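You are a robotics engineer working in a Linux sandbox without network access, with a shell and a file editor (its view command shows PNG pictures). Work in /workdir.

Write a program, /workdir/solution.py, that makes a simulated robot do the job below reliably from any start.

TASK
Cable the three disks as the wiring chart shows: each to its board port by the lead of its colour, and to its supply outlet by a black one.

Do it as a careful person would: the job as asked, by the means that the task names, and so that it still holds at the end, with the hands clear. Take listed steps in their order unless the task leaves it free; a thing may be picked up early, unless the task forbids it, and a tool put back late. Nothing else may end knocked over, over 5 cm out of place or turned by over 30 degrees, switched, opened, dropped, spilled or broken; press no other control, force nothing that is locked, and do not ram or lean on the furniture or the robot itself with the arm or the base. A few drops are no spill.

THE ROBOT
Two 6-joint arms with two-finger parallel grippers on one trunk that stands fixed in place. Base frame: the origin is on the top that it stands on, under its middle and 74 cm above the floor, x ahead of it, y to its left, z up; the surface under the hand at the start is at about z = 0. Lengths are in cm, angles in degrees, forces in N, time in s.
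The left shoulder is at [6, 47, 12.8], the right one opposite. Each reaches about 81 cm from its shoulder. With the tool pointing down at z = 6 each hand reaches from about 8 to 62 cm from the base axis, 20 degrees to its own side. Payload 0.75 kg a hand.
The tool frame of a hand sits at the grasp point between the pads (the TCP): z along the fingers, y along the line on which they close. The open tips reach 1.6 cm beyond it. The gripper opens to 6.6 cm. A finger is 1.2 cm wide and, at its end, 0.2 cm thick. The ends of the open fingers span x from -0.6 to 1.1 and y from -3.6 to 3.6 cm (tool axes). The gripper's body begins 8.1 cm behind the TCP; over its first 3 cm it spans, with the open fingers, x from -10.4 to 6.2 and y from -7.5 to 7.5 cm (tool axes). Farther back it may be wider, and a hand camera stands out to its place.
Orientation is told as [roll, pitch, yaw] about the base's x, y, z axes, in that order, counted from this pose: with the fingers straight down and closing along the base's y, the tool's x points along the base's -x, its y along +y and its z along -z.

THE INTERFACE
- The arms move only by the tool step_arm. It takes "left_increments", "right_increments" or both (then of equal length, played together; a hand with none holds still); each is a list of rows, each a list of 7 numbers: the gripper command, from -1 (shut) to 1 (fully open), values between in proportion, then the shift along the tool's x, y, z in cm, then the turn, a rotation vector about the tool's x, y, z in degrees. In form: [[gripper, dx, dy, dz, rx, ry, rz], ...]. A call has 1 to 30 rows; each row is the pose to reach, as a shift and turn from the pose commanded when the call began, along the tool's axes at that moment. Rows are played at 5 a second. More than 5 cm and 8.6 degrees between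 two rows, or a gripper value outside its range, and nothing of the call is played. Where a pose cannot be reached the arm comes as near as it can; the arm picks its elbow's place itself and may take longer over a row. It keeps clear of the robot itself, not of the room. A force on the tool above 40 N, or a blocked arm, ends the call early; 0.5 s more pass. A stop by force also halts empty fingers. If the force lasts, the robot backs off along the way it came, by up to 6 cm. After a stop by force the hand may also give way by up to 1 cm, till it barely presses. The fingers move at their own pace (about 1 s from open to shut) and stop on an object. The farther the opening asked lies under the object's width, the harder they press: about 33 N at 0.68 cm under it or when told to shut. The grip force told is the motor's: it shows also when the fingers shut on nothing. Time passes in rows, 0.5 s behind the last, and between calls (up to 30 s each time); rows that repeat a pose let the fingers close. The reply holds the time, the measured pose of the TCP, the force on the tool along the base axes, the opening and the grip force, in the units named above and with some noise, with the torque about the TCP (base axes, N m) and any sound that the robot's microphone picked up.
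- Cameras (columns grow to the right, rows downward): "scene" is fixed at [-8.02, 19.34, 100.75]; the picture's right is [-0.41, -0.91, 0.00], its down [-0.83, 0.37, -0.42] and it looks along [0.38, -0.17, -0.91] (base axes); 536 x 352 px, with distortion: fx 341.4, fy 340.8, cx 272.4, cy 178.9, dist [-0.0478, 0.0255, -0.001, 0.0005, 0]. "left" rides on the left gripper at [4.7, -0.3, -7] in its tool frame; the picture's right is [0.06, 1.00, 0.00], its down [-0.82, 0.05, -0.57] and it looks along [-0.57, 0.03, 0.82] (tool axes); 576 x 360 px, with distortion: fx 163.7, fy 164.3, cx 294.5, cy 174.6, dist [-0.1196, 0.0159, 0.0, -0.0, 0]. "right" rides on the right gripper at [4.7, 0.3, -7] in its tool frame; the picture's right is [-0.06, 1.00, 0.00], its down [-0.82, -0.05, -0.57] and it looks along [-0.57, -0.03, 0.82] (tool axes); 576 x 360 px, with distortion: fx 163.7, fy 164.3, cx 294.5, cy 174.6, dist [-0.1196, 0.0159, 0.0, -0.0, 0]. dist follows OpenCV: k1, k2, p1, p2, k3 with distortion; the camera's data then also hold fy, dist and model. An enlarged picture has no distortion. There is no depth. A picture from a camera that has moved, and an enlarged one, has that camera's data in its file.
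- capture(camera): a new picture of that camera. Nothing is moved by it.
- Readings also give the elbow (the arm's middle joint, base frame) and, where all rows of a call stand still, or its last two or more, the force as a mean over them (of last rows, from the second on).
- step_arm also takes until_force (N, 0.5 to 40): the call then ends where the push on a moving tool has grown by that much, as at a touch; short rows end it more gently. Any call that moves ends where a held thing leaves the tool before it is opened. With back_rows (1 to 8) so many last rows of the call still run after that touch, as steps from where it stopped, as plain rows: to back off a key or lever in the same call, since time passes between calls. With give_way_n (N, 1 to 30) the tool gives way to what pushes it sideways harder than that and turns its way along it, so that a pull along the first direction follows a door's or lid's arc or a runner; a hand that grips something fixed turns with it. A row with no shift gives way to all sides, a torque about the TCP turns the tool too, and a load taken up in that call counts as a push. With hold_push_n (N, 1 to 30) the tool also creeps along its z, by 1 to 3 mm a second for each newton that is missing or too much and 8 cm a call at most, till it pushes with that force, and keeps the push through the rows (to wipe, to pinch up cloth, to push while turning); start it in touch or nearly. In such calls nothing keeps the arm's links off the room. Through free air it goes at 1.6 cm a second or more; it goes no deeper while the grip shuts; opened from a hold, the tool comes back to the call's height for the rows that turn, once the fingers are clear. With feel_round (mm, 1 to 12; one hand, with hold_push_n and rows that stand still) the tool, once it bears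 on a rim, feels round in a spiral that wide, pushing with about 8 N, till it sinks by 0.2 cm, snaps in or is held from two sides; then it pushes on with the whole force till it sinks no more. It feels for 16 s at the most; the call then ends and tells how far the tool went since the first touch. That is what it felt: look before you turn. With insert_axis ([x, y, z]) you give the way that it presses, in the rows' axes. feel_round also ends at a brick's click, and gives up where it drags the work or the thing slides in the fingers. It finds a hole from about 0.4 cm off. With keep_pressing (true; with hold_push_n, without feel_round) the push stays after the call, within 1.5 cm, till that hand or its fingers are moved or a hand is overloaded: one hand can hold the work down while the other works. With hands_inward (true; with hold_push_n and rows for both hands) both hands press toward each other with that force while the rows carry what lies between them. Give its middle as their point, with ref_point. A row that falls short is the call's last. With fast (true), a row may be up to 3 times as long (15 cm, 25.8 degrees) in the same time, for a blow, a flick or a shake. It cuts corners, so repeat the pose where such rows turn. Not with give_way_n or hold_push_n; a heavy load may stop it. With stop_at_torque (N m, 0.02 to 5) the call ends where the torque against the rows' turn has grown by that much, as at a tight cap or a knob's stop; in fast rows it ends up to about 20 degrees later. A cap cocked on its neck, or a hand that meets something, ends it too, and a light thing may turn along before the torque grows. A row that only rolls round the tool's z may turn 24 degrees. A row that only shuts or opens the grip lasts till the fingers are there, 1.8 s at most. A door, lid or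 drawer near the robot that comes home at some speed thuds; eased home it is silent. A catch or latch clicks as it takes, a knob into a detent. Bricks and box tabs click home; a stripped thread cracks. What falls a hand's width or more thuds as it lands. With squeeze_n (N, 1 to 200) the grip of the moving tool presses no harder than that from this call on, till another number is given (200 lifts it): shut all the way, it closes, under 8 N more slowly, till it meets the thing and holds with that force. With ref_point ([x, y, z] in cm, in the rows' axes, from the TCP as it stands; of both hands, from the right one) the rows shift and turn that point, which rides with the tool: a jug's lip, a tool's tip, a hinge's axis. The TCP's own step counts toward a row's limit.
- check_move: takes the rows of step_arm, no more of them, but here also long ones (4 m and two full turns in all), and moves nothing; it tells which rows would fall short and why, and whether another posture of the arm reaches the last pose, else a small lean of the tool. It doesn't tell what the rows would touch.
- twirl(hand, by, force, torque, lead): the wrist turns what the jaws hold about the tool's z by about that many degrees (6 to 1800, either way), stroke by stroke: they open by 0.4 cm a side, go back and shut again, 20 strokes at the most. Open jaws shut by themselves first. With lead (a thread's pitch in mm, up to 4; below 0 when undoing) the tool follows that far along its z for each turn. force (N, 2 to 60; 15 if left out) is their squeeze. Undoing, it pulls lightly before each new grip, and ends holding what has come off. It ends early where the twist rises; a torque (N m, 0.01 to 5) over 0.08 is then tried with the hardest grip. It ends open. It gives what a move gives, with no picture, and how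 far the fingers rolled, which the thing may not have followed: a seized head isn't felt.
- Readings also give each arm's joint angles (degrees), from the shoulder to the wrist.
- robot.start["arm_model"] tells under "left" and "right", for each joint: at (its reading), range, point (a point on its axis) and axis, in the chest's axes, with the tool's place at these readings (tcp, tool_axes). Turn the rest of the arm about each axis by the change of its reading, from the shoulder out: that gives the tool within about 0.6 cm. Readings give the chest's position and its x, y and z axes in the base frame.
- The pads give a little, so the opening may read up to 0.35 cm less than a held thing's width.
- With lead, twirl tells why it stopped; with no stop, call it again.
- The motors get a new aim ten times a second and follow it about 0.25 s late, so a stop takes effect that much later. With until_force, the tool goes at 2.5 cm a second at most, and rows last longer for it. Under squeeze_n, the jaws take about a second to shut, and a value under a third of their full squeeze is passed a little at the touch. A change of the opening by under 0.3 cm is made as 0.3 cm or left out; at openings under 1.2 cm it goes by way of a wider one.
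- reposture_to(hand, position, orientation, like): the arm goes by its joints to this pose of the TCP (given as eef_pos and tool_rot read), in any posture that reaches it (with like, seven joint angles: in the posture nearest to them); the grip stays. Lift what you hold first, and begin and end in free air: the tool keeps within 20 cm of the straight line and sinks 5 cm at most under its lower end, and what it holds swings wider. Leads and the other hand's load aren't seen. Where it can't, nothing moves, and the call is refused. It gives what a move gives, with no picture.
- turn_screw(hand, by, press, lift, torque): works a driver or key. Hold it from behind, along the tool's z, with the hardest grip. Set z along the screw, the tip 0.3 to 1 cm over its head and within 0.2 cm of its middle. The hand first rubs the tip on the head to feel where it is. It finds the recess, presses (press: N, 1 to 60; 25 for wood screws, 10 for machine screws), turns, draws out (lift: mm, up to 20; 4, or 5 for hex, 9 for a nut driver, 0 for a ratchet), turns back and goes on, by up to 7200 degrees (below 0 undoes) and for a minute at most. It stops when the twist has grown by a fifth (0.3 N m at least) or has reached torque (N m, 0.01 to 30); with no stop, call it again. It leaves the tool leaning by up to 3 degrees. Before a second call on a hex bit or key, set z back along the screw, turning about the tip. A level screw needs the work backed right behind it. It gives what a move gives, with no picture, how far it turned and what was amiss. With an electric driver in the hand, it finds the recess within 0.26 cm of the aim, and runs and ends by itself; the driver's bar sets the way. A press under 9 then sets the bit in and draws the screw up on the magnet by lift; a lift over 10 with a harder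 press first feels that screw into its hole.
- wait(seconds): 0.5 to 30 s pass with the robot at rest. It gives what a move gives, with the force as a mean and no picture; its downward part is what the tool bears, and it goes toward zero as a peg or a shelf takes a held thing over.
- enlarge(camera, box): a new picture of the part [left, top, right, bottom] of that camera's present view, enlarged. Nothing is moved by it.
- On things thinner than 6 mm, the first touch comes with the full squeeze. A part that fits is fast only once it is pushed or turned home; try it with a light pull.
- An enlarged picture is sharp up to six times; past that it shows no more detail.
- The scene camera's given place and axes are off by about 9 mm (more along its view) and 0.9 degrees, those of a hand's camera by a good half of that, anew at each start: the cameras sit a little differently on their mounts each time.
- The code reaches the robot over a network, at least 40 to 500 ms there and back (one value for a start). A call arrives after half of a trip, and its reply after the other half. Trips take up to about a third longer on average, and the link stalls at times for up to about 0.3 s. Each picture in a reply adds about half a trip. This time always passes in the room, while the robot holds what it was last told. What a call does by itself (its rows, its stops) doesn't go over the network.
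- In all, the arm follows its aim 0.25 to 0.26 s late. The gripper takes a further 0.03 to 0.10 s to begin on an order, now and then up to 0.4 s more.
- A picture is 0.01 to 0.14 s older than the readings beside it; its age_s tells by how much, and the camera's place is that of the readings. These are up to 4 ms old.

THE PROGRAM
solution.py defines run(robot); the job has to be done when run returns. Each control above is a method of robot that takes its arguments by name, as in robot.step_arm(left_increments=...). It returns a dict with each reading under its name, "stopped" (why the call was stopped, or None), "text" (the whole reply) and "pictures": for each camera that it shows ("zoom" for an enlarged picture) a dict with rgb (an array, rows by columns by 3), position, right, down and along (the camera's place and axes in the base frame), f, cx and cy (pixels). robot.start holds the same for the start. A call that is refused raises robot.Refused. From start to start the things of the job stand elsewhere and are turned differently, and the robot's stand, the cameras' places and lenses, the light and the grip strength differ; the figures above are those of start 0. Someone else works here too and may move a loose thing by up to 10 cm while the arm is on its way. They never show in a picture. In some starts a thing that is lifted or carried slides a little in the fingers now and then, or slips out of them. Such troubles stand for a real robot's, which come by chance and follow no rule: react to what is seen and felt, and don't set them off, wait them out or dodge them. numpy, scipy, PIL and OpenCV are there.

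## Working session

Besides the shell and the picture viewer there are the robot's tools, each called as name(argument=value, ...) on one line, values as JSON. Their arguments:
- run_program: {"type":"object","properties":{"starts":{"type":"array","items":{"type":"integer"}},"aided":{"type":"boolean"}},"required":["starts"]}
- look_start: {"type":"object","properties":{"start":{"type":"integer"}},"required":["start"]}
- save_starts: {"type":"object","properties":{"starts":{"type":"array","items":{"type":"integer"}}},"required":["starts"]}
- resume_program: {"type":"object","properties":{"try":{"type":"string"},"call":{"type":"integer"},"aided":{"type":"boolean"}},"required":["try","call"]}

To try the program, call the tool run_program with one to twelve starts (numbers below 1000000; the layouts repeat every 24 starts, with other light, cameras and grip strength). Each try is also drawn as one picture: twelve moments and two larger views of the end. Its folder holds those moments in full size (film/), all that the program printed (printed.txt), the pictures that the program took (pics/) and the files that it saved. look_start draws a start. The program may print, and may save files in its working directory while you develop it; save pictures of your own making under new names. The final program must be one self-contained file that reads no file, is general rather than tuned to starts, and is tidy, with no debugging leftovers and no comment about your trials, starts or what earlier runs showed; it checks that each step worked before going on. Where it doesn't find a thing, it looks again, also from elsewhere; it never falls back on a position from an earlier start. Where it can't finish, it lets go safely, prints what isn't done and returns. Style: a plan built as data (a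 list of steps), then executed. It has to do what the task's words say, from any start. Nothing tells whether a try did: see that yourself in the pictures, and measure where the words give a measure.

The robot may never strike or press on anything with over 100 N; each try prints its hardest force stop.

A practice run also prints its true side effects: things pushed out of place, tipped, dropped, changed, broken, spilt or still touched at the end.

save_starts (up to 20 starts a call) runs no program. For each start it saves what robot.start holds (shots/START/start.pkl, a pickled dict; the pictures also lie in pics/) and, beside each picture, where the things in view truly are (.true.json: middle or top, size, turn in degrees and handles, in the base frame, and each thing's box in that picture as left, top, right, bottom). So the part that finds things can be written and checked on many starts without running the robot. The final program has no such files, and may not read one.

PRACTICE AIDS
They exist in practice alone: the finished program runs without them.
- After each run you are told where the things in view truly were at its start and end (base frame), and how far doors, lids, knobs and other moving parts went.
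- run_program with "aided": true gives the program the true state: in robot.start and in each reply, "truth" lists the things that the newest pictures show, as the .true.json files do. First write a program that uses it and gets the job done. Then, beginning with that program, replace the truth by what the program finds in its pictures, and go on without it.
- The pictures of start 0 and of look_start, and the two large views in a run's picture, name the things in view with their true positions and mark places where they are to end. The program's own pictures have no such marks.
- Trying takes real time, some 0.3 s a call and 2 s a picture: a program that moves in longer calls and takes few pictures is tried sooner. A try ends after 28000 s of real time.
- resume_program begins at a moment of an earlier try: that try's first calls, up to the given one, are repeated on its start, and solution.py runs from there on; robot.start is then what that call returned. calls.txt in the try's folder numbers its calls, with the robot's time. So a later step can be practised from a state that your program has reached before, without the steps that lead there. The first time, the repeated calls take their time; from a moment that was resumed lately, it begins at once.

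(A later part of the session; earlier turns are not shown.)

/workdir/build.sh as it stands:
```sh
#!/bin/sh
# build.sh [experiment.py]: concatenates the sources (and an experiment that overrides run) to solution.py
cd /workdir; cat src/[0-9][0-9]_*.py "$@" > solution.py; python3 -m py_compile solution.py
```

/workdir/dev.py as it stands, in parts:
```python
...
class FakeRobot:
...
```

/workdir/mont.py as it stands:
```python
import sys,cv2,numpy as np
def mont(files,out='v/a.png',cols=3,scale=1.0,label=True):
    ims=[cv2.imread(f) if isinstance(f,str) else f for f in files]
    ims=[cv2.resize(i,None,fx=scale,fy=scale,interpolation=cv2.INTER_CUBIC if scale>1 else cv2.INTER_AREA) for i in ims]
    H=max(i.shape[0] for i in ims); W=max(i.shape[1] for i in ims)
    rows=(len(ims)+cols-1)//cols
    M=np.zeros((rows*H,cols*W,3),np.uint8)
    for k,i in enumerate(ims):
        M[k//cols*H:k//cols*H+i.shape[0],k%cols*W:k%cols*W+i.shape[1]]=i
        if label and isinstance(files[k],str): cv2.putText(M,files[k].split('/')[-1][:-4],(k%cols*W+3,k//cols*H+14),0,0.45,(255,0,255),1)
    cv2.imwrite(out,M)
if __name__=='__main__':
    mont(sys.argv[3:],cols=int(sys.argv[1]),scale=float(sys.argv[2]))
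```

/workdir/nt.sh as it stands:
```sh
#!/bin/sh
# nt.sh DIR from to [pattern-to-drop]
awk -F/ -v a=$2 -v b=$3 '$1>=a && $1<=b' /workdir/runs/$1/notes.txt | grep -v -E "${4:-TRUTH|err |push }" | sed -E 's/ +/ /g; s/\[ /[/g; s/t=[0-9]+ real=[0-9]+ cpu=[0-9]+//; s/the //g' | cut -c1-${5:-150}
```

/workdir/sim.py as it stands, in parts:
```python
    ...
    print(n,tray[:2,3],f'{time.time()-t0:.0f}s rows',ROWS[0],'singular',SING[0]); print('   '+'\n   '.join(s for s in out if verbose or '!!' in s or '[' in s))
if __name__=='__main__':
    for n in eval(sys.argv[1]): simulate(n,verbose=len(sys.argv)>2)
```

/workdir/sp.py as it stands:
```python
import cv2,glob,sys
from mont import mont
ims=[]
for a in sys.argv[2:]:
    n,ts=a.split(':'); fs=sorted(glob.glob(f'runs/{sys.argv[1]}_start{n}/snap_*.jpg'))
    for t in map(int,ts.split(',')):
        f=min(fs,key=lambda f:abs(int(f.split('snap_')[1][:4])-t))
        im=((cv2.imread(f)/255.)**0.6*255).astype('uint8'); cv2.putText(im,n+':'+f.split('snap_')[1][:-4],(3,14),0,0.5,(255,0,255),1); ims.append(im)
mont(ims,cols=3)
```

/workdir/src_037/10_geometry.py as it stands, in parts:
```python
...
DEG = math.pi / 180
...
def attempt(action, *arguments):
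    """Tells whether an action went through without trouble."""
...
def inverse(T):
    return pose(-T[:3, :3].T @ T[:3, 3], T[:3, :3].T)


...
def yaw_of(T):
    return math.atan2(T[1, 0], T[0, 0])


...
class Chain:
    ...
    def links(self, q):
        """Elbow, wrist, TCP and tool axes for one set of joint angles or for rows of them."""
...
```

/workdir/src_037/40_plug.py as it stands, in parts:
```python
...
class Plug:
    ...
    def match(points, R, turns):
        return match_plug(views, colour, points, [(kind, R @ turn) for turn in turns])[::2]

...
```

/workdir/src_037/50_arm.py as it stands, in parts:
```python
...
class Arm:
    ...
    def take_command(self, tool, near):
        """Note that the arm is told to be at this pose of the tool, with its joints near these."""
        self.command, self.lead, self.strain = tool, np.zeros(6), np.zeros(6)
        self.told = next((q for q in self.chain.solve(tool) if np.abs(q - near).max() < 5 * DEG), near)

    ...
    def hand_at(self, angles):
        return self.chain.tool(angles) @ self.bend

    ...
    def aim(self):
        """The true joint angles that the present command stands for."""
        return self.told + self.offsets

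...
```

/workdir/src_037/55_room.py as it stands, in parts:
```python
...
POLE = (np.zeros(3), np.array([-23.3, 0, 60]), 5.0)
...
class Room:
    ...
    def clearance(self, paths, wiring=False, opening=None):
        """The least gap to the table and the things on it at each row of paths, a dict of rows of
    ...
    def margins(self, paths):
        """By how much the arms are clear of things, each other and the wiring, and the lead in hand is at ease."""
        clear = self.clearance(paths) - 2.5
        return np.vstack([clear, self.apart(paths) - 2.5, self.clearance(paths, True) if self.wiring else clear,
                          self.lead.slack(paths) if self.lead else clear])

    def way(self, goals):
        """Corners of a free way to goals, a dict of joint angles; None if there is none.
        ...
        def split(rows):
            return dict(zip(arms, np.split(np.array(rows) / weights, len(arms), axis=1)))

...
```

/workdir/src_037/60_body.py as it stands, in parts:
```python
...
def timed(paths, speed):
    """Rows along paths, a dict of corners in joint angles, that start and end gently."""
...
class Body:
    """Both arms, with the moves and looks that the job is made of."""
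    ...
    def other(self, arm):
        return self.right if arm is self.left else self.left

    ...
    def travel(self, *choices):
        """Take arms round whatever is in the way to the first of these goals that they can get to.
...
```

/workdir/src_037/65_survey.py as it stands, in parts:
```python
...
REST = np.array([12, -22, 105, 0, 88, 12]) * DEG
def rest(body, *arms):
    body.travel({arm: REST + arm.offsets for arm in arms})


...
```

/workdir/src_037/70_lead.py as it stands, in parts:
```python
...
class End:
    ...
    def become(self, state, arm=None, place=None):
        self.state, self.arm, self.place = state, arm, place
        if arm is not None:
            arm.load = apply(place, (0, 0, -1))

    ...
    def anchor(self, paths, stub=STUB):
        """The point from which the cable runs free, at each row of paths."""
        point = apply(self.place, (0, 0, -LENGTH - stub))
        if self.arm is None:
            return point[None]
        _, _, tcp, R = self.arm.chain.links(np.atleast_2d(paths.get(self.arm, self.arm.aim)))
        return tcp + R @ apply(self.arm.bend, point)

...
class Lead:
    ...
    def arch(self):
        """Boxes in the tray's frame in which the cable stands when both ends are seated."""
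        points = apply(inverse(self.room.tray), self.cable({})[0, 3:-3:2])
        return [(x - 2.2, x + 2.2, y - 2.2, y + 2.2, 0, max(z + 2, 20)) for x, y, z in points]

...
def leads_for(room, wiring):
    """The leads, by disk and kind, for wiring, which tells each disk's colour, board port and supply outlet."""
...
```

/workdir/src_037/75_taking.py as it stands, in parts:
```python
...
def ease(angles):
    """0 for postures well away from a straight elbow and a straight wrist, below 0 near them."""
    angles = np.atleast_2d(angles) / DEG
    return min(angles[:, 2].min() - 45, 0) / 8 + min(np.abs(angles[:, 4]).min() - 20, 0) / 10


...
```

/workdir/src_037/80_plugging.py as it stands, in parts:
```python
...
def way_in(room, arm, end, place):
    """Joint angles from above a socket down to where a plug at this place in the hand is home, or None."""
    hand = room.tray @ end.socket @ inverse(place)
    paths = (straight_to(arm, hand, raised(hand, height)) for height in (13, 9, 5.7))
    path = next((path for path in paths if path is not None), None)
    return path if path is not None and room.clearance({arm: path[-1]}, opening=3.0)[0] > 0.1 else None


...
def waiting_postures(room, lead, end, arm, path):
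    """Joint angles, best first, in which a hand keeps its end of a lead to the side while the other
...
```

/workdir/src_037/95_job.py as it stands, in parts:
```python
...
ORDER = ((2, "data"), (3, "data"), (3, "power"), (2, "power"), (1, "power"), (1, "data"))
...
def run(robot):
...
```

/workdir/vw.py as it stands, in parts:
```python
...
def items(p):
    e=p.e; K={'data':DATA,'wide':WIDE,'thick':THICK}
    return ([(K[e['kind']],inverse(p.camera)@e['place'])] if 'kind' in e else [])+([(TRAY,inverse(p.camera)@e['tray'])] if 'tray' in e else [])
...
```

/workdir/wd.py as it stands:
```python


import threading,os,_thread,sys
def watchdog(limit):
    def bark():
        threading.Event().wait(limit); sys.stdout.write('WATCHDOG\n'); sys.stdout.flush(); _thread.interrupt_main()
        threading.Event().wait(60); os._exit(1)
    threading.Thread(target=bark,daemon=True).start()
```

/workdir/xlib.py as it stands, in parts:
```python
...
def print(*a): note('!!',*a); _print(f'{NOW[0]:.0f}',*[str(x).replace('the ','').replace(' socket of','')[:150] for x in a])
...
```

View /workdir/v/a.png

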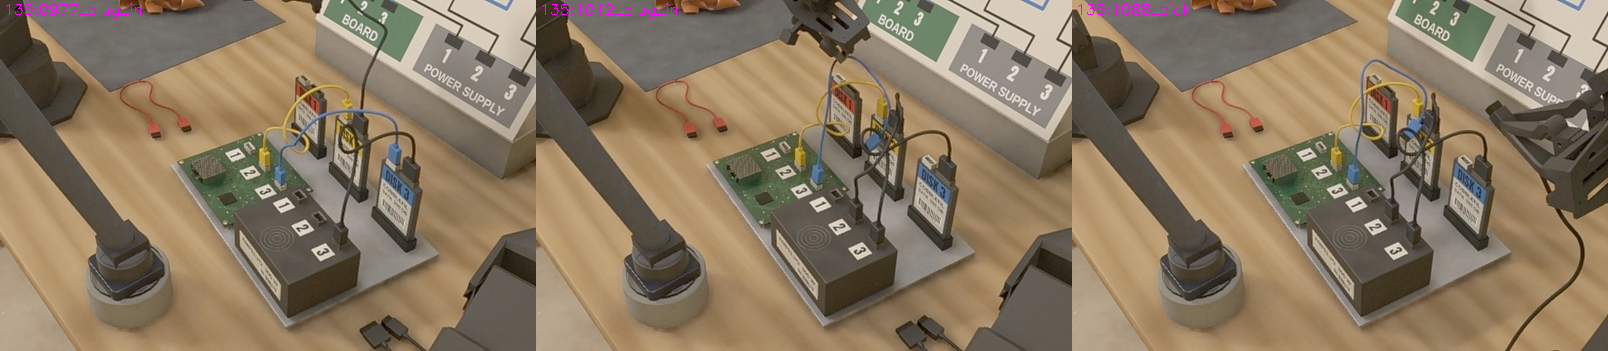

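```bash
cd /workdir && cat pv.py; SC=0.9 COLS=3 python3 pv.py 037 135:101,102,167; ls runs/037_start135/pics | wc -l; ls runs/037_start135/pics | head -5; ./nt.sh 037_start143 1130 2410 "TRUTH|err |push |close in|RESYNC" 170 | head -120
```

```text
from dev import *
import os
# pv.py run start:id,id start:id ...   (id = LOG count as in notes, i.e. 1-based)
ims=[]; K={'data':DATA,'wide':WIDE,'thick':THICK}; sc=float(os.environ.get("SC",0.7))
for a in sys.argv[2:]:
    n,ids=a.split(':'); o=pickle.load(open(f'runs/{sys.argv[1]}_start{n}/log.pkl','rb'))
    for i in map(int,ids.split(',')):
        e=o['log'][i-1]; e['data']['rgb']=cv2.imdecode(e['data']['png'],1); p=Picture(e['data'],e['camera'])
        items=([(K[e['kind']],inverse(p.camera)@e['place'])] if 'kind' in e else [])+([(TRAY,inverse(p.camera)@e['tray'])] if 'tray' in e else [])
        ims.append(lab(cv2.resize(overlay(p,items,1.0,0.6),None,fx=sc,fy=sc,interpolation=cv2.INTER_AREA),f"{n}:{i} {e['tag']} {e['side'][0]}"))
mont(ims,cols=int(os.environ.get("COLS",4)))
426
000_left.json
000_left.png
000_right.json
000_right.png
000_scene.json
1132/489/106 HAND_OVER right board port 1 106 
1132/490/107 hold 1.47 0.87 [0.07 0.01 -0.09 -0.19 -5. 0.48] [-0.23 -0.02 -2.07]
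1139/492/108 hold 1.47 0.98 [0.05 -0. 0.07 -0.14 7.91 -0.19] [0.02 -0.01 -2.15]
1139/492/108 handing [11.19 1.03 37.99] [-0.31 -0.67 0.67] [61.11 -10.95 105.34 81.03 53.87 92.23]
1159/499/110 at grasp [0.15 0.07 -0.41 0.23 0.26 -0.04] [-1.3 13. 11.7]
1160/500/110 against giver [0.4 -0.5 -0.21 0.06 -1.88 -0.61] 1.47
1171/504/111 hold 1.47 0.93 [-0.04 0.01 0.03 -0.4 -0.15 -0.15] [0.13 0. -1.34]
1171/505/111 TAKE left data socket of disk 1 111 
1182/507/111 meeting [15.71 6. 17. ] 90.0 [71.9 -0.8 57.32 16.4 65.67 -16.4 ]
1194/512/113 hanging 0.7 [0.57 0.34 -1.18] [0.07 0.02 -1. ] -0.08
1204/518/115 at grasp [-0.03 -0.03 -0.05 0.02 -0.06 -0.1 ] [-2.3 9.8 0.5]
1206/520/116 hold 1.47 1.0 [-0.01 0.01 -0.06 -0.15 0.1 0.03] [-0.36 -0. -2.02]
1206/521/116 PLUG_IN left data socket of disk 1 116 
1214/523/116 ASTRAY [('l', array([64., 12., 80., 130., -67., -109.]), array([4., -7., 19., -34., 25., 29.])), ('r', array([43., -7., 104., 23., 27., -28.]), array([5., 3.
1214/523/116 !! red lead from data socket of disk 1 to board port 1: stopped in row 5 (right hand): held thing left tool; commanded pose is now measured one
1216/526/117 hold 1.47 0.98 [-0.01 -0.01 0.01 0.25 0.33 0.47] [-0.34 -0. -2.03]
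1216/526/117 !! check_hold: right hand has no good hold of plug
1216/526/117 !! check_grip: right hand has no good hold of plug
1227/530/117 HAND_OVER right data socket of disk 1 117 
1227/531/118 hold 1.47 0.97 [0. -0. -0. 0.18 -0.04 0.29] [-0.34 -0. -2.03]
1254/535/119 hold 1.5 0.96 [0.01 0.01 -0. -0.56 -0.04 -0. ] [-0.36 0. -2.02]
1254/535/119 handing [15.19 1.2 38.36] [0.41 -0.9 0.16] [85.91 -8.67 81.62 162.55 -60.27 22.96]
1267/541/121 at grasp [-0.18 0.05 0.03 -0.27 -0.28 0.3 ] [-0.9 -3.9 0.3]
1269/542/121 against giver [0.02 -0.3 -0.15 -0.07 -0.87 0.52] 1.47
1286/547/122 hold 1.47 0.99 [0.02 -0. 0.01 -0.03 0.08 0.36] [-0.26 0.01 -1.24]
1286/548/122 TAKE left board port 1 122 
1297/550/122 meeting [11.71 6. 17. ] 90.0 [79.15 -2.33 58.67 9.95 64.12 -9.4 ]
1310/555/124 hanging 0.24 [5.11 8.4 7.01] [0.35 -0.54 -0.76] 2.08
1320/557/125 hanging 0.15 [-9.73 -8.18 -8.55] [0.47 0.48 -0.74] -36.25
1320/557/125 hanging 0.19 [3.63 8.95 7.69] [0.74 -0.5 -0.45] 83.52
1330/559/126 hanging 0.28 [1.34 9.61 8.88] [0.73 -0.54 -0.42] -88.97
1330/559/126 hanging 0.16 [8.13 -13.04 8.42] [0.82 0.38 -0.42] 47.21
1345/561/127 !! red lead from data socket of disk 1 to board port 1: plug isn't where it was
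1347/564/128 hold 1.47 0.87 [-0.01 -0.01 0.03 0.47 -1.46 -1.07] [-0.28 0.01 -1.27]
1364/568/128 TAKE left board port 1 128 
1366/569/128 meeting [15.71 6. 17. ] 90.0 [71.18 -1.16 58.37 18.79 63.7 -18.25]
1377/574/130 hanging 0.11 [-9.52 -6.45 -9.69] [-0.29 -0.12 -0.95] -57.01
1387/576/131 hanging 0.3 [6.75 7. 5.01] [0.49 -0.81 -0.32] -71.34
1387/576/131 hanging 0.31 [9.72 7.7 2.77] [0.69 -0.09 -0.72] 89.79
1397/578/132 hanging 0.32 [-3.23 2.47 8.53] [0.74 -0.09 -0.67] 87.21
1397/578/132 hanging 0.37 [10.19 5.7 2.39] [0.74 -0.12 -0.66] -88.77
1441/599/141 at grasp [0.02 -0.02 0.01 -0.25 -0.03 -0.13] [0.9 -1. 5.1]
1443/600/141 !! red lead from data socket of disk 1 to board port 1: left hand has no good hold of plug
1445/603/142 hold 1.47 0.74 [-0.02 0. -0.37 -0.02 0.72 0.38] [-0.24 0. -0.91]
1445/603/142 !! check_hold: left hand has no good hold of plug
1445/603/142 !! check_grip: left hand has no good hold of plug
1460/607/142 TAKE left board port 1 142 
1462/608/142 meeting [15.71 6. 11. ] 90.0 [71.18 -7.02 76.89 21.05 52.42 -22.74]
1474/613/144 hanging 0.1 [5.82 -8.53 -6.51] [0.31 -0.91 -0.27] 81.0
1480/615/145 hanging 0.17 [0.73 2.33 8.46] [-0.69 -0.6 -0.4 ] 12.87
1480/615/145 hanging 0.19 [-9.65 -3.09 1.55] [0.87 0.49 -0.01] 29.49
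1500/618/146 hanging 0.33 [11.2 4.99 4.12] [0.1 -0.81 -0.58] 6.47
1500/618/146 hanging 0.36 [-1.39 6.38 10.13] [0.86 0.09 -0.5 ] -82.94
1521/621/147 !! red lead from data socket of disk 1 to board port 1: plug isn't where it was
1524/624/148 hold 1.47 0.95 [-0.03 -0. 0.32 0.12 -1.43 -0.21] [-0.24 0. -1.21]
1596/647/154 SCAN  []
1596/647/154 DRAG right data socket of disk 1 154 
1613/652/154 at grasp [-0.13 0.02 -0.15 -0.36 0.18 0.18] [-4.1 -5.7 8.8]
1665/672/160 SCAN  []
1665/672/160 DRAG right data socket of disk 1 160 
1691/678/160 at grasp [0. 0.02 -0.17 -0.15 -0.21 0.11] [0. 3.1 14.3]
1782/704/166 SCAN  [('redd', 0.72, 0.01, 3.0, -13.0)]
1782/704/166 PICK right data socket of disk 1 166 
1805/717/171 at grasp [0.04 -0.13 0.03 -0.23 0.12 0.06] [0.1 0.6 5.5]
1807/718/171 !! red lead from data socket of disk 1 to board port 1: right hand has no good hold of plug
1809/720/171 !! check_hold: right hand has no good hold of plug
1809/720/171 !! check_grip: right hand has no good hold of plug
1894/745/177 SCAN  [('redd', 0.67, 0.02, 3.0, -14.0)]
1894/745/177 PICK right data socket of disk 1 177 
1911/754/180 at grasp [0.19 -0.04 0.05 -0.03 0.15 0.29] [0.1 0.3 5.6]
1913/756/181 hold 1.63 0.72 [0.28 -0.01 0.03 -0.41 -1.46 0.06] [-0.62 0.03 -2.06]
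1946/768/181 TAKE left board port 1 181 
1952/769/181 meeting [15.71 12. 17. ] 110.0 [67.58 15.58 67.37 99.51 42.46 87.33]
1964/774/183 hanging 0.29 [8.64 -5.75 -10.02] [-0.44 0.73 -0.52] -87.58
1976/777/184 hanging 0.34 [9.06 -7.16 -6.26] [0.88 -0.47 -0.1 ] -56.52
1976/777/184 hanging 0.32 [8.17 -4.2 -7.89] [-0.62 0.77 -0.16] -71.64
1998/780/185 hanging 0.37 [8.25 -3.82 -7.98] [-0.17 -0.14 -0.98] 89.0
1998/780/185 hanging 0.5 [8.02 -4.02 -8.82] [-0.33 0.21 -0.92] -72.16
2047/787/186 !! red lead from data socket of disk 1 to board port 1: plug isn't where it was
2050/790/187 hold 1.47 0.98 [-1.01 0.02 -0.34 0.33 -16.14 0.19] [-0.11 0. -1.76]
2080/795/187 TAKE left board port 1 187 
2082/796/187 meeting [15.71 0. 17. ] 130.0 [57.37 7.53 72.36 89.71 72.51 99.6 ]
2094/801/189 hanging 0.57 [1.33 4.07 -1.91] [0.08 0.01 -1. ] 6.0
2104/807/191 at grasp [0.19 0.16 0.04 -0.15 0.26 0.05] [-2.1 9.8 1.1]
2105/809/192 hold 1.47 1.0 [0.07 0.02 -0.02 -0.04 0.67 0.61] [-0.25 -0.01 -1.71]
2105/810/192 LET_GO right data socket of disk 1 192 
2133/816/192 HAND_OVER right board port 1 192 
2133/817/193 hold 1.5 0.99 [-0.03 0.01 0.01 -0.42 -0.08 -0.19] [-0.23 -0.01 -1.72]
2137/819/194 hold 1.47 1.0 [0.01 0. -0. 0.05 0.12 -0.23] [-0.23 -0.01 -1.72]
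2137/819/194 handing [15.44 -5.04 37.7 ] [0.35 -0.74 0.57] [89.32 -5.92 95.82 123.66 -28.54 60.22]
2149/825/196 at grasp [0.07 -0.14 -0.34 -0.18 0.22 -0.35] [2.2 2.2 7.1]
2151/826/196 against giver [0.07 -0.42 -0.06 -0.24 -0.88 -0.27] 1.29
2166/831/197 hold 1.29 0.98 [0.05 0. -0.03 -0.25 -0.4 -0.28] [0.15 0. -0.65]
2166/832/197 TAKE left data socket of disk 1 197 
2177/834/197 meeting [15.71 6. 17. ] 90.0 [71.44 -1.43 57.29 17.05 66.09 -16.8 ]
2189/839/199 hanging 0.55 [0.33 -0.21 -0.25] [-0.02 -0.54 -0.84] -65.23
2205/847/202 at grasp [-0. -0.05 0.03 0.07 -0.09 0.18] [1.9 0.9 3.6]
2206/849/203 hold 1.47 1.0 [0.07 0.01 -0.03 -0.1 -0.53 -0.19] [-0.36 -0.01 -1.81]
2206/850/203 PLUG_IN left data socket of disk 1 203 
2219/852/203 above [('held', array([8.89, 12.3 , 30.25])), ('pinched', array([9.89, -5.7 , 25.25]))]
2223/855/204 hold 1.47 1.0 [-0.12 -0.01 0.02 0.33 -3.09 0.36] [-0.34 -0. -1.82]
2223/856/205 socket 0.04 [-1.27 -1.76 -2.5 -0.11 -0.07 0.01]
2223/856/205 !! red lead from data socket of disk 1 to board port 1: data socket of disk 1 can't be seen
2226/859/206 hold 1.47 1.0 [0. -0. -0. 0.04 -0.1 0.16] [-0.35 -0. -1.81]
2226/860/207 hold 1.29 0.9 [0.01 -0.01 0. 0.3 0.01 -0.74] [0.14 0.01 -0.66]
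2275/871/207 !! heard: pop inspect
2275/872/208 stands out 0.44 0.12 [0.4 0.31 -0.24] [0.33 0.54 -0.22 0.15 -0.89 -0.16] [0.13 0.19 -0.04]
2275/872/208 INSPECT board port 3 208 0.55
2276/874/209 stands out 0.31 0.06 [0.4 0.4 0.07] [0.35 0.37 -0.06 -0.29 -0. -0.01] [-0.01 -0.14 -0.07]
2276/874/209 INSPECT board port 2 209 0.65
2280/876/210 stands out 0.41 0.03 [0.4 -0.3 -0.27] [-0.31 -0.32 -0.27 -0.52 -0.76 -0.02] [-0.17 0.02 -0.26]
2280/876/210 INSPECT data socket of disk 2 210 0.57
2282/878/211 stands out 0.41 0.07 [0.4 0.6 -0.49] [0.02 0.58 -0.28 0.05 0.96 -0.14] [0.05 -0.02 0.04]
2282/878/211 INSPECT power socket of disk 1 211 0.58
2285/880/212 stands out 0.19 0.06 [0.4 -0.44 -0.08] [0.18 -0.09 0. -0.41 -0.68 0.05] [-0.13 0.11 0.14]
2285/880/212 INSPECT board port 3 212 0.75
2287/882/213 stands out 0.0 0.0 [0.4 0.01 -0.13] [0. 0. 0. 0. 0. 0.] [-0. -0.02 -0.04]
2287/882/213 INSPECT board port 2 213 0.9
2290/884/214 stands out 0.45 0.02 [0.4 0.76 -1.15] [-0.32 0.44 -0.68 -0.3 0.44 0.07] [0.07 -0.04 0. ]
2290/884/214 INSPECT data socket of disk 2 214 0.54
```

View /workdir/v/a.png

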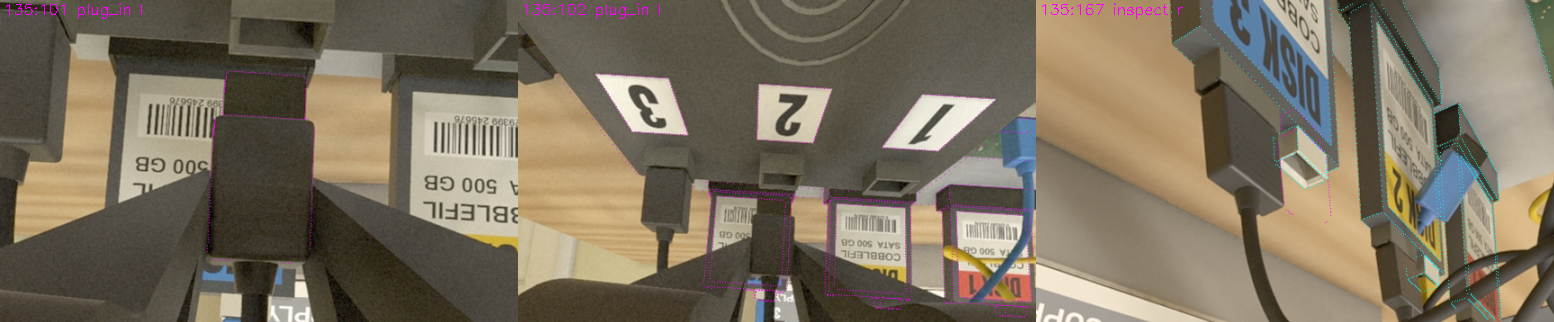

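```bash
cd /workdir && ls runs/037_start143 | grep -E "snap_(1[2-9]|2)" | tr '\n' ' '; python3 sp.py 037 143:1206,1214,1286,1345,1443,1521,1625,1700,1807,1946,2047,2105
```

```text
snap_1206_take.jpg snap_1214_plug_in.jpg snap_1286_hand_over.jpg snap_1345_take.jpg snap_1443_take.jpg snap_1521_take.jpg snap_1623_drag.jpg snap_1700_drag.jpg snap_1807_pick.jpg snap_1946_pick.jpg snap_2047_take.jpg snap_2105_take.jpg snap_2133_let_go.jpg snap_2166_hand_over.jpg snap_2206_take.jpg snap_2223_plug_in.jpg 
```

View /workdir/v/a.png

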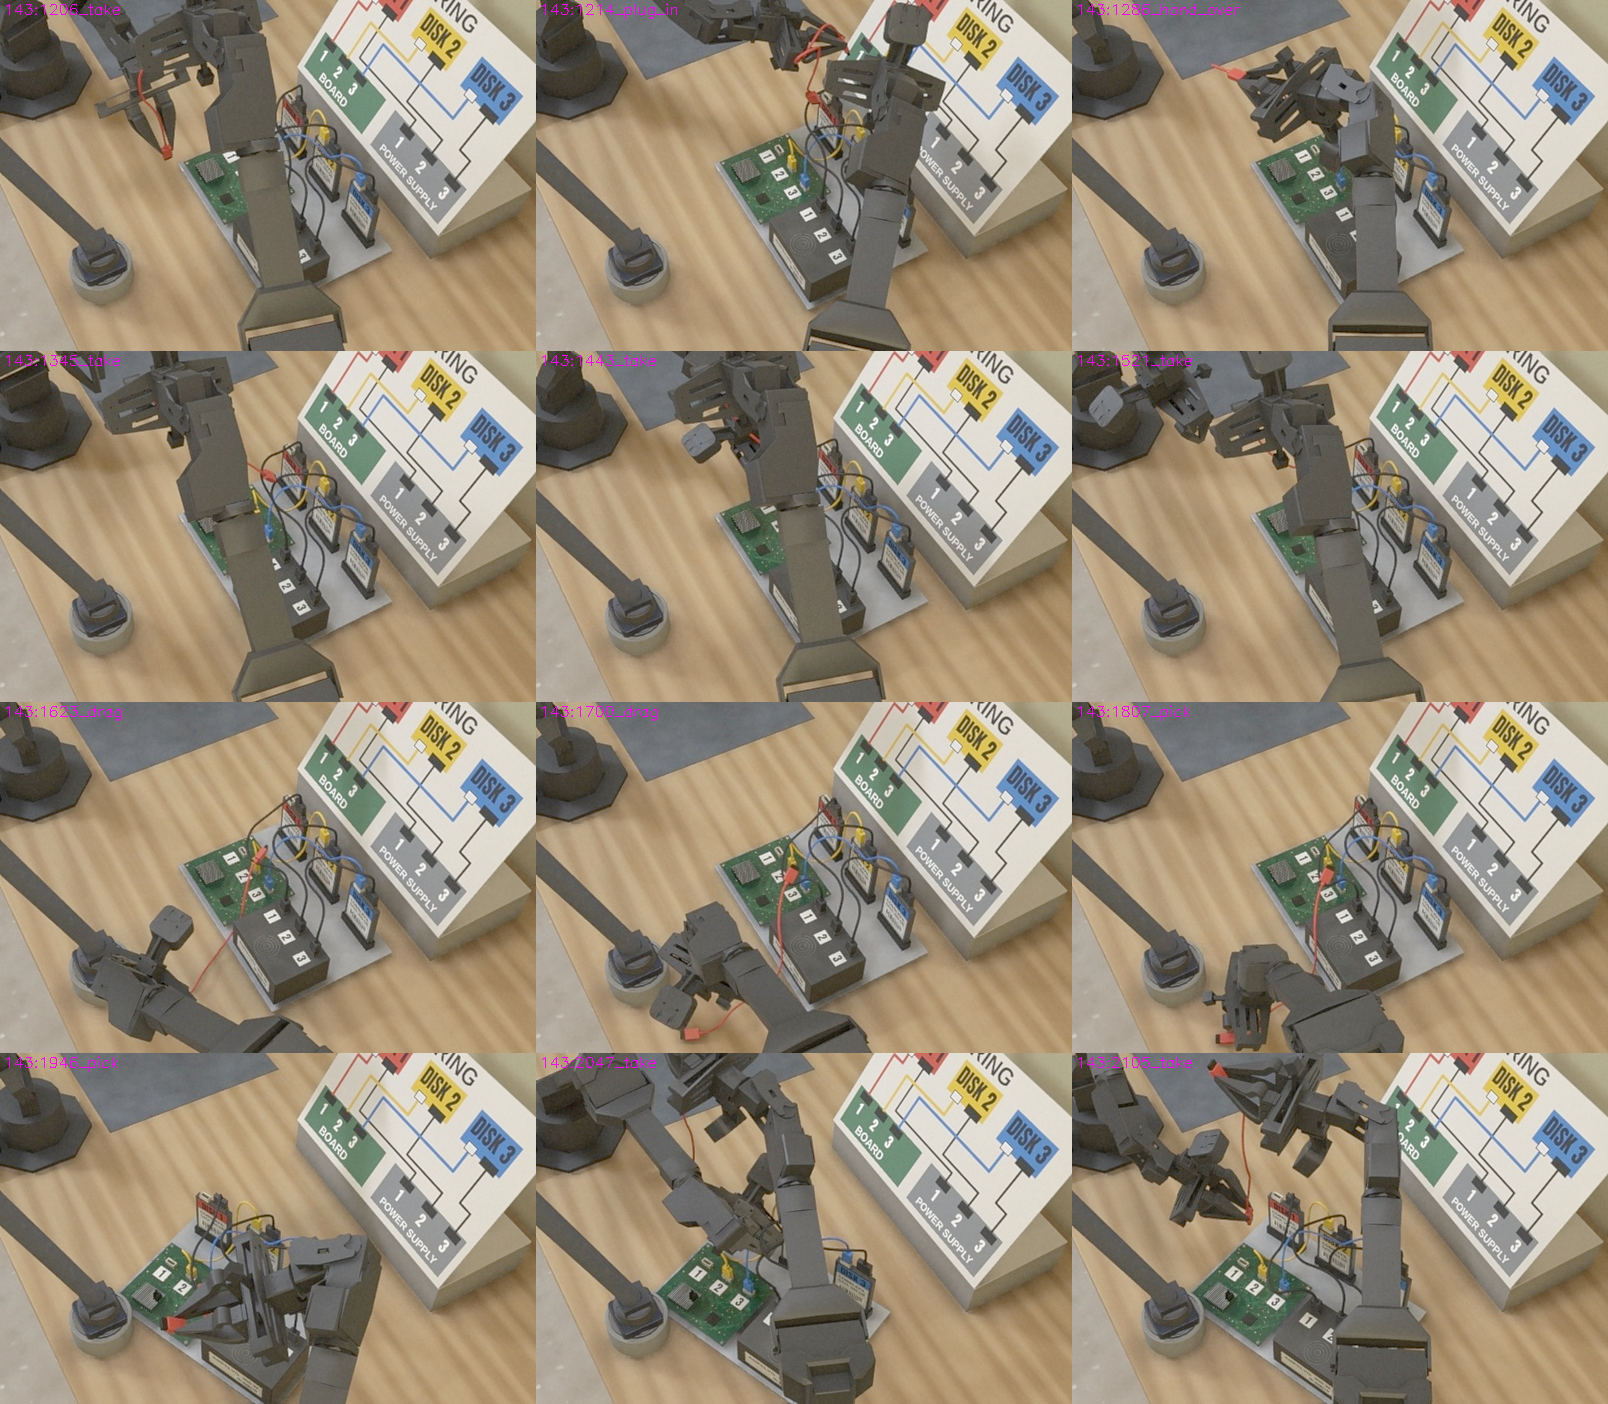

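```bash
cd /workdir && export OMP_NUM_THREADS=1 && grep -E "^(52[1-4]) " runs/037_start143/calls.txt; cat > t48.py <<'E'
from dev import *
def setup(run,key,ids,states):
    L=pickle.load(open(f'runs/{run}/log.pkl','rb'))
    body=Body(FakeRobot(int(run.split('start')[1]))); room=body.room; room.tray,room.chart=L['tray'],L['chart']
    body.leads=leads=leads_for(room,{1:('red',1,1),2:('yellow',2,2),3:('blue',3,3)}); lead=room.lead=leads[key]
    for a in body.arms:
        a.offsets,a.bend,a.mount=(L['arms'][a.side][k] for k in('offsets','bend','mount')); a.opening=0; a.width=1.47
    for k in ORDER[:ORDER.index(key)]:
        for e in leads[k].ends: e.become('seated',None,room.tray@e.socket)
        room.wiring+=leads[k].arch()
    for end,i,s in zip(lead.ends,ids,states):
        if s=='seated': end.become(s,None,room.tray@end.socket); continue
        e=L['log'][i-1]; a=getattr(body,e['side']); end.become(s,a,inverse(e['hand'])@e['place']); a.told=a.joints=e['joints']; a.reading=e['reading']
    return body,room,lead
if __name__=='__main__':
    body,room,lead=setup('037_start143',(1,'data'),(116,111),('held','pinched'))
    body.right.told=np.array([71.9,-0.8,57.32,16.4,65.67,-16.4])*DEG-body.right.offsets
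    arm=body.left; end,other=lead.ends; print(arm.aim/DEG)
    path=way_in(room,arm,end,end.place); print(path[0]/DEG,path[-1]/DEG)
    W=waiting_postures(room,lead,other,arm,path); print(W[0]/DEG)
    for k in range(2):
        c=room.way({arm:path[0],other.arm:W[0]}); paths={a:r[::3] for a,r in timed(c,2.5).items()}
        a,b=(e.anchor(paths) for e in lead.ends); _,_,tcp,R=arm.chain.links(paths[arm])
        print(len(c[arm]));print(np.c_[paths[arm][:,3:]/DEG,np.linalg.norm(a-b,axis=1),((b-tcp)[:,None]@R)[:,0],10*R[:,2]].round())
E
python3 t48.py
```

```text
521 1206.5 s enlarge
522 1211.9 s step_arm
523 1214.1 s step_arm
524 1214.4 s enlarge
[ 69.64 -11.92 126.33  35.17  22.54 -50.42]
[  62.05   11.17   79.87  133.21  -68.27 -107.77] [ 62.05  16.63  97.59 122.96 -53.8  -86.95]
[ 41.58  -6.96 103.89  26.29  26.13 -30.67]
9
[[  37.   21.  -52.   24.  -22.    2.  -15.   -8.    1.   -6.]
 [  43.   15.  -58.   20.  -19.    3.  -13.   -8.    1.   -6.]
 [  51.    7.  -67.   16.  -16.    3.  -10.   -9.    2.   -4.]
 [  62.   -4.  -78.   11.  -12.    2.   -7.   -9.    3.   -3.]
 [  73.  -15.  -84.    7.   -9.   -0.   -5.   -9.    3.   -2.]
 [  79.  -25.  -80.    7.   -7.   -4.   -5.  -10.    1.   -2.]
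 [  89.  -36.  -80.    8.   -2.   -8.   -4.  -10.   -0.   -2.]
 [ 104.  -47.  -88.   11.    2.  -10.   -3.  -10.   -1.   -3.]
 [ 116.  -56.  -97.   14.    3.  -13.   -1.   -9.   -1.   -4.]
 [ 126.  -63. -103.   17.    2.  -16.    1.   -8.   -0.   -5.]
 [ 133.  -68. -108.   19.    1.  -18.    3.   -8.   -0.   -6.]]
9
[[  36.   21.  -51.   24.  -21.    2.  -15.   -8.    1.   -6.]
 [  40.   16.  -53.   20.  -19.    2.  -12.   -8.    1.   -6.]
 [  45.   10.  -57.   16.  -16.    2.  -10.   -9.    1.   -5.]
 [  55.    0.  -65.   13.  -13.    2.   -8.   -9.    2.   -3.]
 [  68.  -13.  -76.   10.  -11.    2.   -6.  -10.    2.   -2.]
 [  83.  -28.  -88.    9.  -11.    0.   -3.  -10.    2.   -1.]
 [  98.  -39.  -94.    7.   -7.   -5.   -2.  -10.    1.   -2.]
 [ 111.  -49.  -99.   10.   -3.  -10.   -1.   -9.    0.   -3.]
 [ 121.  -58. -103.   14.   -1.  -13.    1.   -9.   -0.   -5.]
 [ 129.  -65. -106.   17.    0.  -16.    2.   -8.   -0.   -6.]]
```

```bash
cd /workdir && export OMP_NUM_THREADS=1 && grep -E "^(44[2-7]) " runs/037_start135/calls.txt; cat > t49.py <<'E'
from t48 import *
body,room,lead=setup('037_start135',(2,'power'),(0,101),('seated','held'))
a=body.left; end=lead.ends[1]; print(room.tray[:3,3],yaw_of(room.tray)/DEG,a.aim/DEG)
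path=way_in(room,a,end,end.place); print(path[-1]/DEG,ease(path),room.clearance({a:path}))
end.become('seated',None,room.tray@end.socket); room.wiring+=lead.arch(); a.opening=a.width=2.2; a.load=np.zeros(3)
def show(q):
    q=np.array(q)*DEG+a.offsets; h=inverse(room.tray)@a.hand_at(q)
    print((q/DEG).round(),'tcp',h[:3,3].round(1),'z',h[:3,2].round(1),room.margins({a:q[None]})[:3,0].round(1))
for q in (path[-1]/DEG-a.offsets/DEG,[99,41,47,-53,89,89],[98,43,53,-53,84,93],[69,19,73,-29,83,67]): show(q)
a.told=np.array([99,41,47,-53,89,89])*DEG
for k in range(2):
    c=room.way({a:REST+a.offsets}); print(len(c[a]))
    for q in timed(c,3.2)[a][:18:2]: show((q-a.offsets)/DEG)
print(np.round(body.leads[3,'data'].arch(),1))
E
python3 t49.py; grep -h "RESYNC.*True" runs/03[67]_start*/notes.txt | sed -E 's/ +/ /g'; ./nt.sh 037_start140 975 1000 "" 250
```

```text
442 1003.1 s step_arm
443 1004.8 s step_arm
444 1006.3 s step_arm
445 1008.0 s step_arm
446 1012.2 s step_arm
447 1012.4 s enlarge
[24.69 -1.17 -0.02] -8.492374388093836 [ 90.12  42.08  58.31 -49.35  75.11  91.66]
[ 91.17  44.64  58.69 -52.88  76.53  96.27] 0.0 [7.07 6.64 6.2  5.32 3.82 2.32 0.82]
[ 91.  45.  59. -53.  77.  96.] tcp [-3.2 -9.1 10.2] z [ 0.8  0.  -0.6] [-0.8  7.6 -1.3]
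[ 98.  41.  48. -51.  90.  89.] tcp [-9.6 -9.4 19.4] z [ 0.8 -0.  -0.6] [-0.5 10.2  2. ]
[ 97.  43.  54. -51.  85.  93.] tcp [-8.7 -9.5 14.3] z [ 0.8  0.  -0.6] [-1.3 11.1  1.2]
[ 68.  19.  74. -27.  84.  67.] tcp [ 5.6  9.4 19.9] z [ 0.4  0.2 -0.9] [ 4.   0.2 -0.8]
6
[ 96.  40.  48. -50.  90.  87.] tcp [-8.6 -8.6 19.8] z [ 0.8  0.  -0.6] [0.9 9.4 3.4]
[ 93.  37.  50. -47.  90.  85.] tcp [-6.4 -7.  20.7] z [ 0.7  0.  -0.7] [3.8 7.3 1.9]
[ 90.  34.  52. -44.  90.  81.] tcp [-4.  -5.  21.7] z [ 0.7  0.1 -0.7] [7.3 5.5 0.2]
[ 85.  30.  55. -40.  90.  77.] tcp [-1.3 -2.2 22.9] z [ 0.6  0.1 -0.8] [8.7 3.  0.6]
[ 79.  25.  58. -35.  90.  72.] tcp [ 1.5  1.4 24.5] z [ 0.6  0.1 -0.8] [9.  0.2 0.7]
[ 72.  19.  62. -29.  90.  66.] tcp [ 4.   6.  26.2] z [ 0.5  0.1 -0.9] [9.4 0.1 1.1]
[ 64.  13.  66. -22.  89.  59.] tcp [ 6.  11.3 28.2] z [ 0.4  0.1 -0.9] [9.7 1.  5.1]
[ 56.   7.  72. -17.  89.  52.] tcp [ 7.4 17.2 29.2] z [ 0.4  0.  -0.9] [ 9.9  5.9 10.2]
[ 48.   1.  78. -13.  89.  44.] tcp [ 8.  23.2 29.1] z [ 0.3  0.1 -1. ] [10.1 11.1 12.6]
12
[ 96.  39.  50. -49.  89.  86.] tcp [-8.6 -8.6 19.9] z [ 0.8 -0.  -0.6] [1.  9.3 3.5]
[ 93.  34.  54. -46.  87.  81.] tcp [-6.6 -6.7 20.8] z [ 0.7 -0.  -0.7] [4.2 7.3 2.1]
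[ 89.  29.  60. -42.  85.  74.] tcp [-4.5 -4.3 21.9] z [ 0.7 -0.  -0.7] [7.9 5.6 1. ]
[ 85.  22.  66. -37.  82.  66.] tcp [-2.3 -0.9 23.1] z [ 0.6 -0.  -0.8] [9.2 3.9 1.8]
[ 79.  18.  70. -34.  82.  61.] tcp [ 0.8  3.  23.8] z [ 0.6  0.  -0.8] [9.4 1.1 0.5]
[ 72.  14.  73. -30.  83.  56.] tcp [ 3.7  7.8 24.4] z [ 0.5  0.1 -0.9] [8.9 1.6 0.2]
[ 64.  10.  77. -26.  84.  50.] tcp [ 6.1 13.4 25. ] z [ 0.4  0.1 -0.9] [8.8 1.4 4.9]
[ 56.   5.  82. -21.  84.  44.] tcp [ 7.5 19.5 25.5] z [ 0.4  0.1 -0.9] [9.9 6.2 8.9]
[ 47.  -0.  86. -17.  85.  38.] tcp [ 7.9 25.3 25.9] z [ 0.3  0.1 -0.9] [10.1 12.  12.6]
[[ 5.6 10.  -9.4 -5.   0.  21.2]
 [ 4.1  8.5 -7.3 -2.9  0.  21.8]
 [ 2.2  6.6 -4.7 -0.3  0.  20.6]
 [ 0.4  4.8 -2.1  2.3  0.  20. ]
 [-1.2  3.2  0.   4.4  0.  20. ]]
1216/520/115 RESYNC left True [ 83. -53. 125. -7. 35. -169.] [ 1. -1. 1. -3. -0. 4.]
1267/546/129 RESYNC left True [ 75. 20. 88. 40. 117. 149.] [ -2. 7. -12. 1. 6. 3.]
1274/547/129 RESYNC left True [ 12. -22. 105. 0. 88. 12.] [ 6. 7. -9. -1. 2. 5.]
1008/445/102 RESYNC left True [ 99. 41. 47. -53. 89. 89.] [-1. 2. 6. 0. -5. 4.]
982/469/103 TAKE left power socket of disk 1 103 
986/470/103 ASTRAY [('l', array([12., -22., 105., -0., 88., 12.]), array([-0., -0., -0., -0., -0., -0.])), ('r', array([81., 31., 60., -63., -49., -109.]), array([15., -38., 27., 9., 50., -37.]))]
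986/470/103 !! black lead from power socket of disk 1 to supply outlet 1: right arm hasn't followed
988/473/104 hold 1.47 0.95 [-0.06 0. -0.02 -0.03 -3.45 0.09] [-0.3 0. -2.05]
992/475/104 RESYNC left False [11. -19. 84. 0. 105. 12.] [0. -1. 0. 0. 0. 0.]
994/477/104 TAKE left power socket of disk 1 104 
994/477/104 RESYNC right False [97. -7. 87. -54. 2. -147.] [-0. 0. -0. -0. -0. 0.]
998/479/104 meeting [-0.16 18. 11. ] 130.0 [83.01 31.61 60.41 -59.52 -52.08 -111.85]
```

```bash
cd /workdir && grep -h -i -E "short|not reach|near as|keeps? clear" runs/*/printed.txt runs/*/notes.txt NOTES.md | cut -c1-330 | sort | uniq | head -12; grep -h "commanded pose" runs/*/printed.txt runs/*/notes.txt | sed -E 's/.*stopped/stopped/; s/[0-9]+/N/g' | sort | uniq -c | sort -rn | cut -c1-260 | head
```

```text
     37 stopped in row N (left hand): the force on the tool passed its limit at N N (the readings are from after the stop); the commanded pose is now the measured one
     25 stopped in row N (left hand): force on tool passed its limit at N N (readings are from after stop); commanded pose is now measured one
     22 stopped in row N (right hand): the force on the tool passed its limit at N N (the readings are from after the stop); the commanded pose is now the measured one
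      7 stopped in row N (right hand): it sank and bears again, or is held from two sides; the commanded pose is now the measured one []
      6 stopped in row N (right hand): force on tool passed its limit at N N (readings are from after stop); commanded pose is now measured one
      4 stopped in row N (right hand): the arm was blocked; the commanded pose is now the measured one
      4 stopped in row N (right hand): arm was blocked; commanded pose is now measured one
      3 stopped in row N (left hand): the held thing left the tool; the commanded pose is now the measured one
      3 stopped in row N (left hand): it sank and bears again, or is held from two sides; the commanded pose is now the measured one []
      3 stopped in row N (left hand): held thing left tool; commanded pose is now measured one
```

```bash
cd /workdir && cat > x12.py <<'E'


np.set_printoptions(precision=1,suppress=True,linewidth=200)
def note(*a): pass
def brief(r): return ' | '.join(l for l in r['text'].split('\n') if not re.match('(left|right)_|chest|t:',l))[:420]
_call=Body.call; SHOW=[False]; LAST={}
def call(self,control,**a):
    if control=='step_arm' and SHOW[0]:
        c=self.robot.check_move(**a); LAST['check']=c
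    r=_call(self,control,**a); LAST[control]=r
    return r
Body.call=call
def run(robot):
    global POLE
    watchdog(500)
    body=Body(robot); rest(body,*body.arms); a=body.left; POLE=(POLE[0],POLE[1],0.0)
    body.travel({a:np.array([85,0,72,-36,53,-74])*DEG}); SHOW[0]=True
    print('normal:',brief(LAST['step_arm']))
    rows,state=a.rows(np.linspace(a.aim,np.array([112,0,72,-36,53,-74])*DEG,20)[1:],np.zeros((19,6)))
    r=body.call('step_arm',left_increments=rows); print('CHECK',list(LAST['check']),brief(LAST['check'])); print('STEP',[k for k in r if 'left' not in k and 'right' not in k],r['stopped'],brief(r))
    print('cmd',state[3][:3,3],'at',a.reading[:3,3],a.joints/DEG)
    d=a.reading[:3,:3].T@np.array([1.,0,0])
    r=body.call('step_arm',left_increments=[[1,*(d*k*2).tolist(),0,0,0] for k in (1,2,3,4,5,6,7,8,8)]); print('then',a.reading[:3,3],brief(r))
    a.take_command(a.reading,a.joints); a.in_step=False; SHOW[0]=False; rest(body,a)
    a=body.right; rng=np.random.default_rng(int(abs(robot.start['left_eef_pos'][0])*100)); sign=1
    body.travel({a:np.array([40,-15,70,0,35,0])*DEG})
    for k in range(26):
        sign=-np.sign(a.aim[4]); q=np.r_[rng.uniform((10,-30,60),(75,0,90)),0,sign*rng.uniform(25,50),0]*DEG
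        d5=abs(q[4]-a.aim[4]); q[[3,5]]=np.clip(a.aim[[3,5]]+rng.uniform(-2,2,2)*d5,-160*DEG,160*DEG)
        q0=a.aim.copy(); rows=timed({a:[q0,q]},3.2); SHOW[0]=True
        if len(rows[a])>29: continue
        ok=attempt(body.play,rows,1); SHOW[0]=False
        print(k,((q-q0)/DEG).round(),'at',round(float(q0[3]+(q[3]-q0[3])*abs(q0[4])/d5)/DEG),'lag',round(np.abs(a.joints-q).max()/DEG),'C:',brief(LAST['check'])[:70],'S:',brief(LAST['step_arm'])[:150 if not ok else 50])
        if not ok: attempt(body.travel,{a:np.array([40,-15,70,0,35,0])*DEG})
E
./build.sh wd.py x12.py
```

```text
(no output)
```

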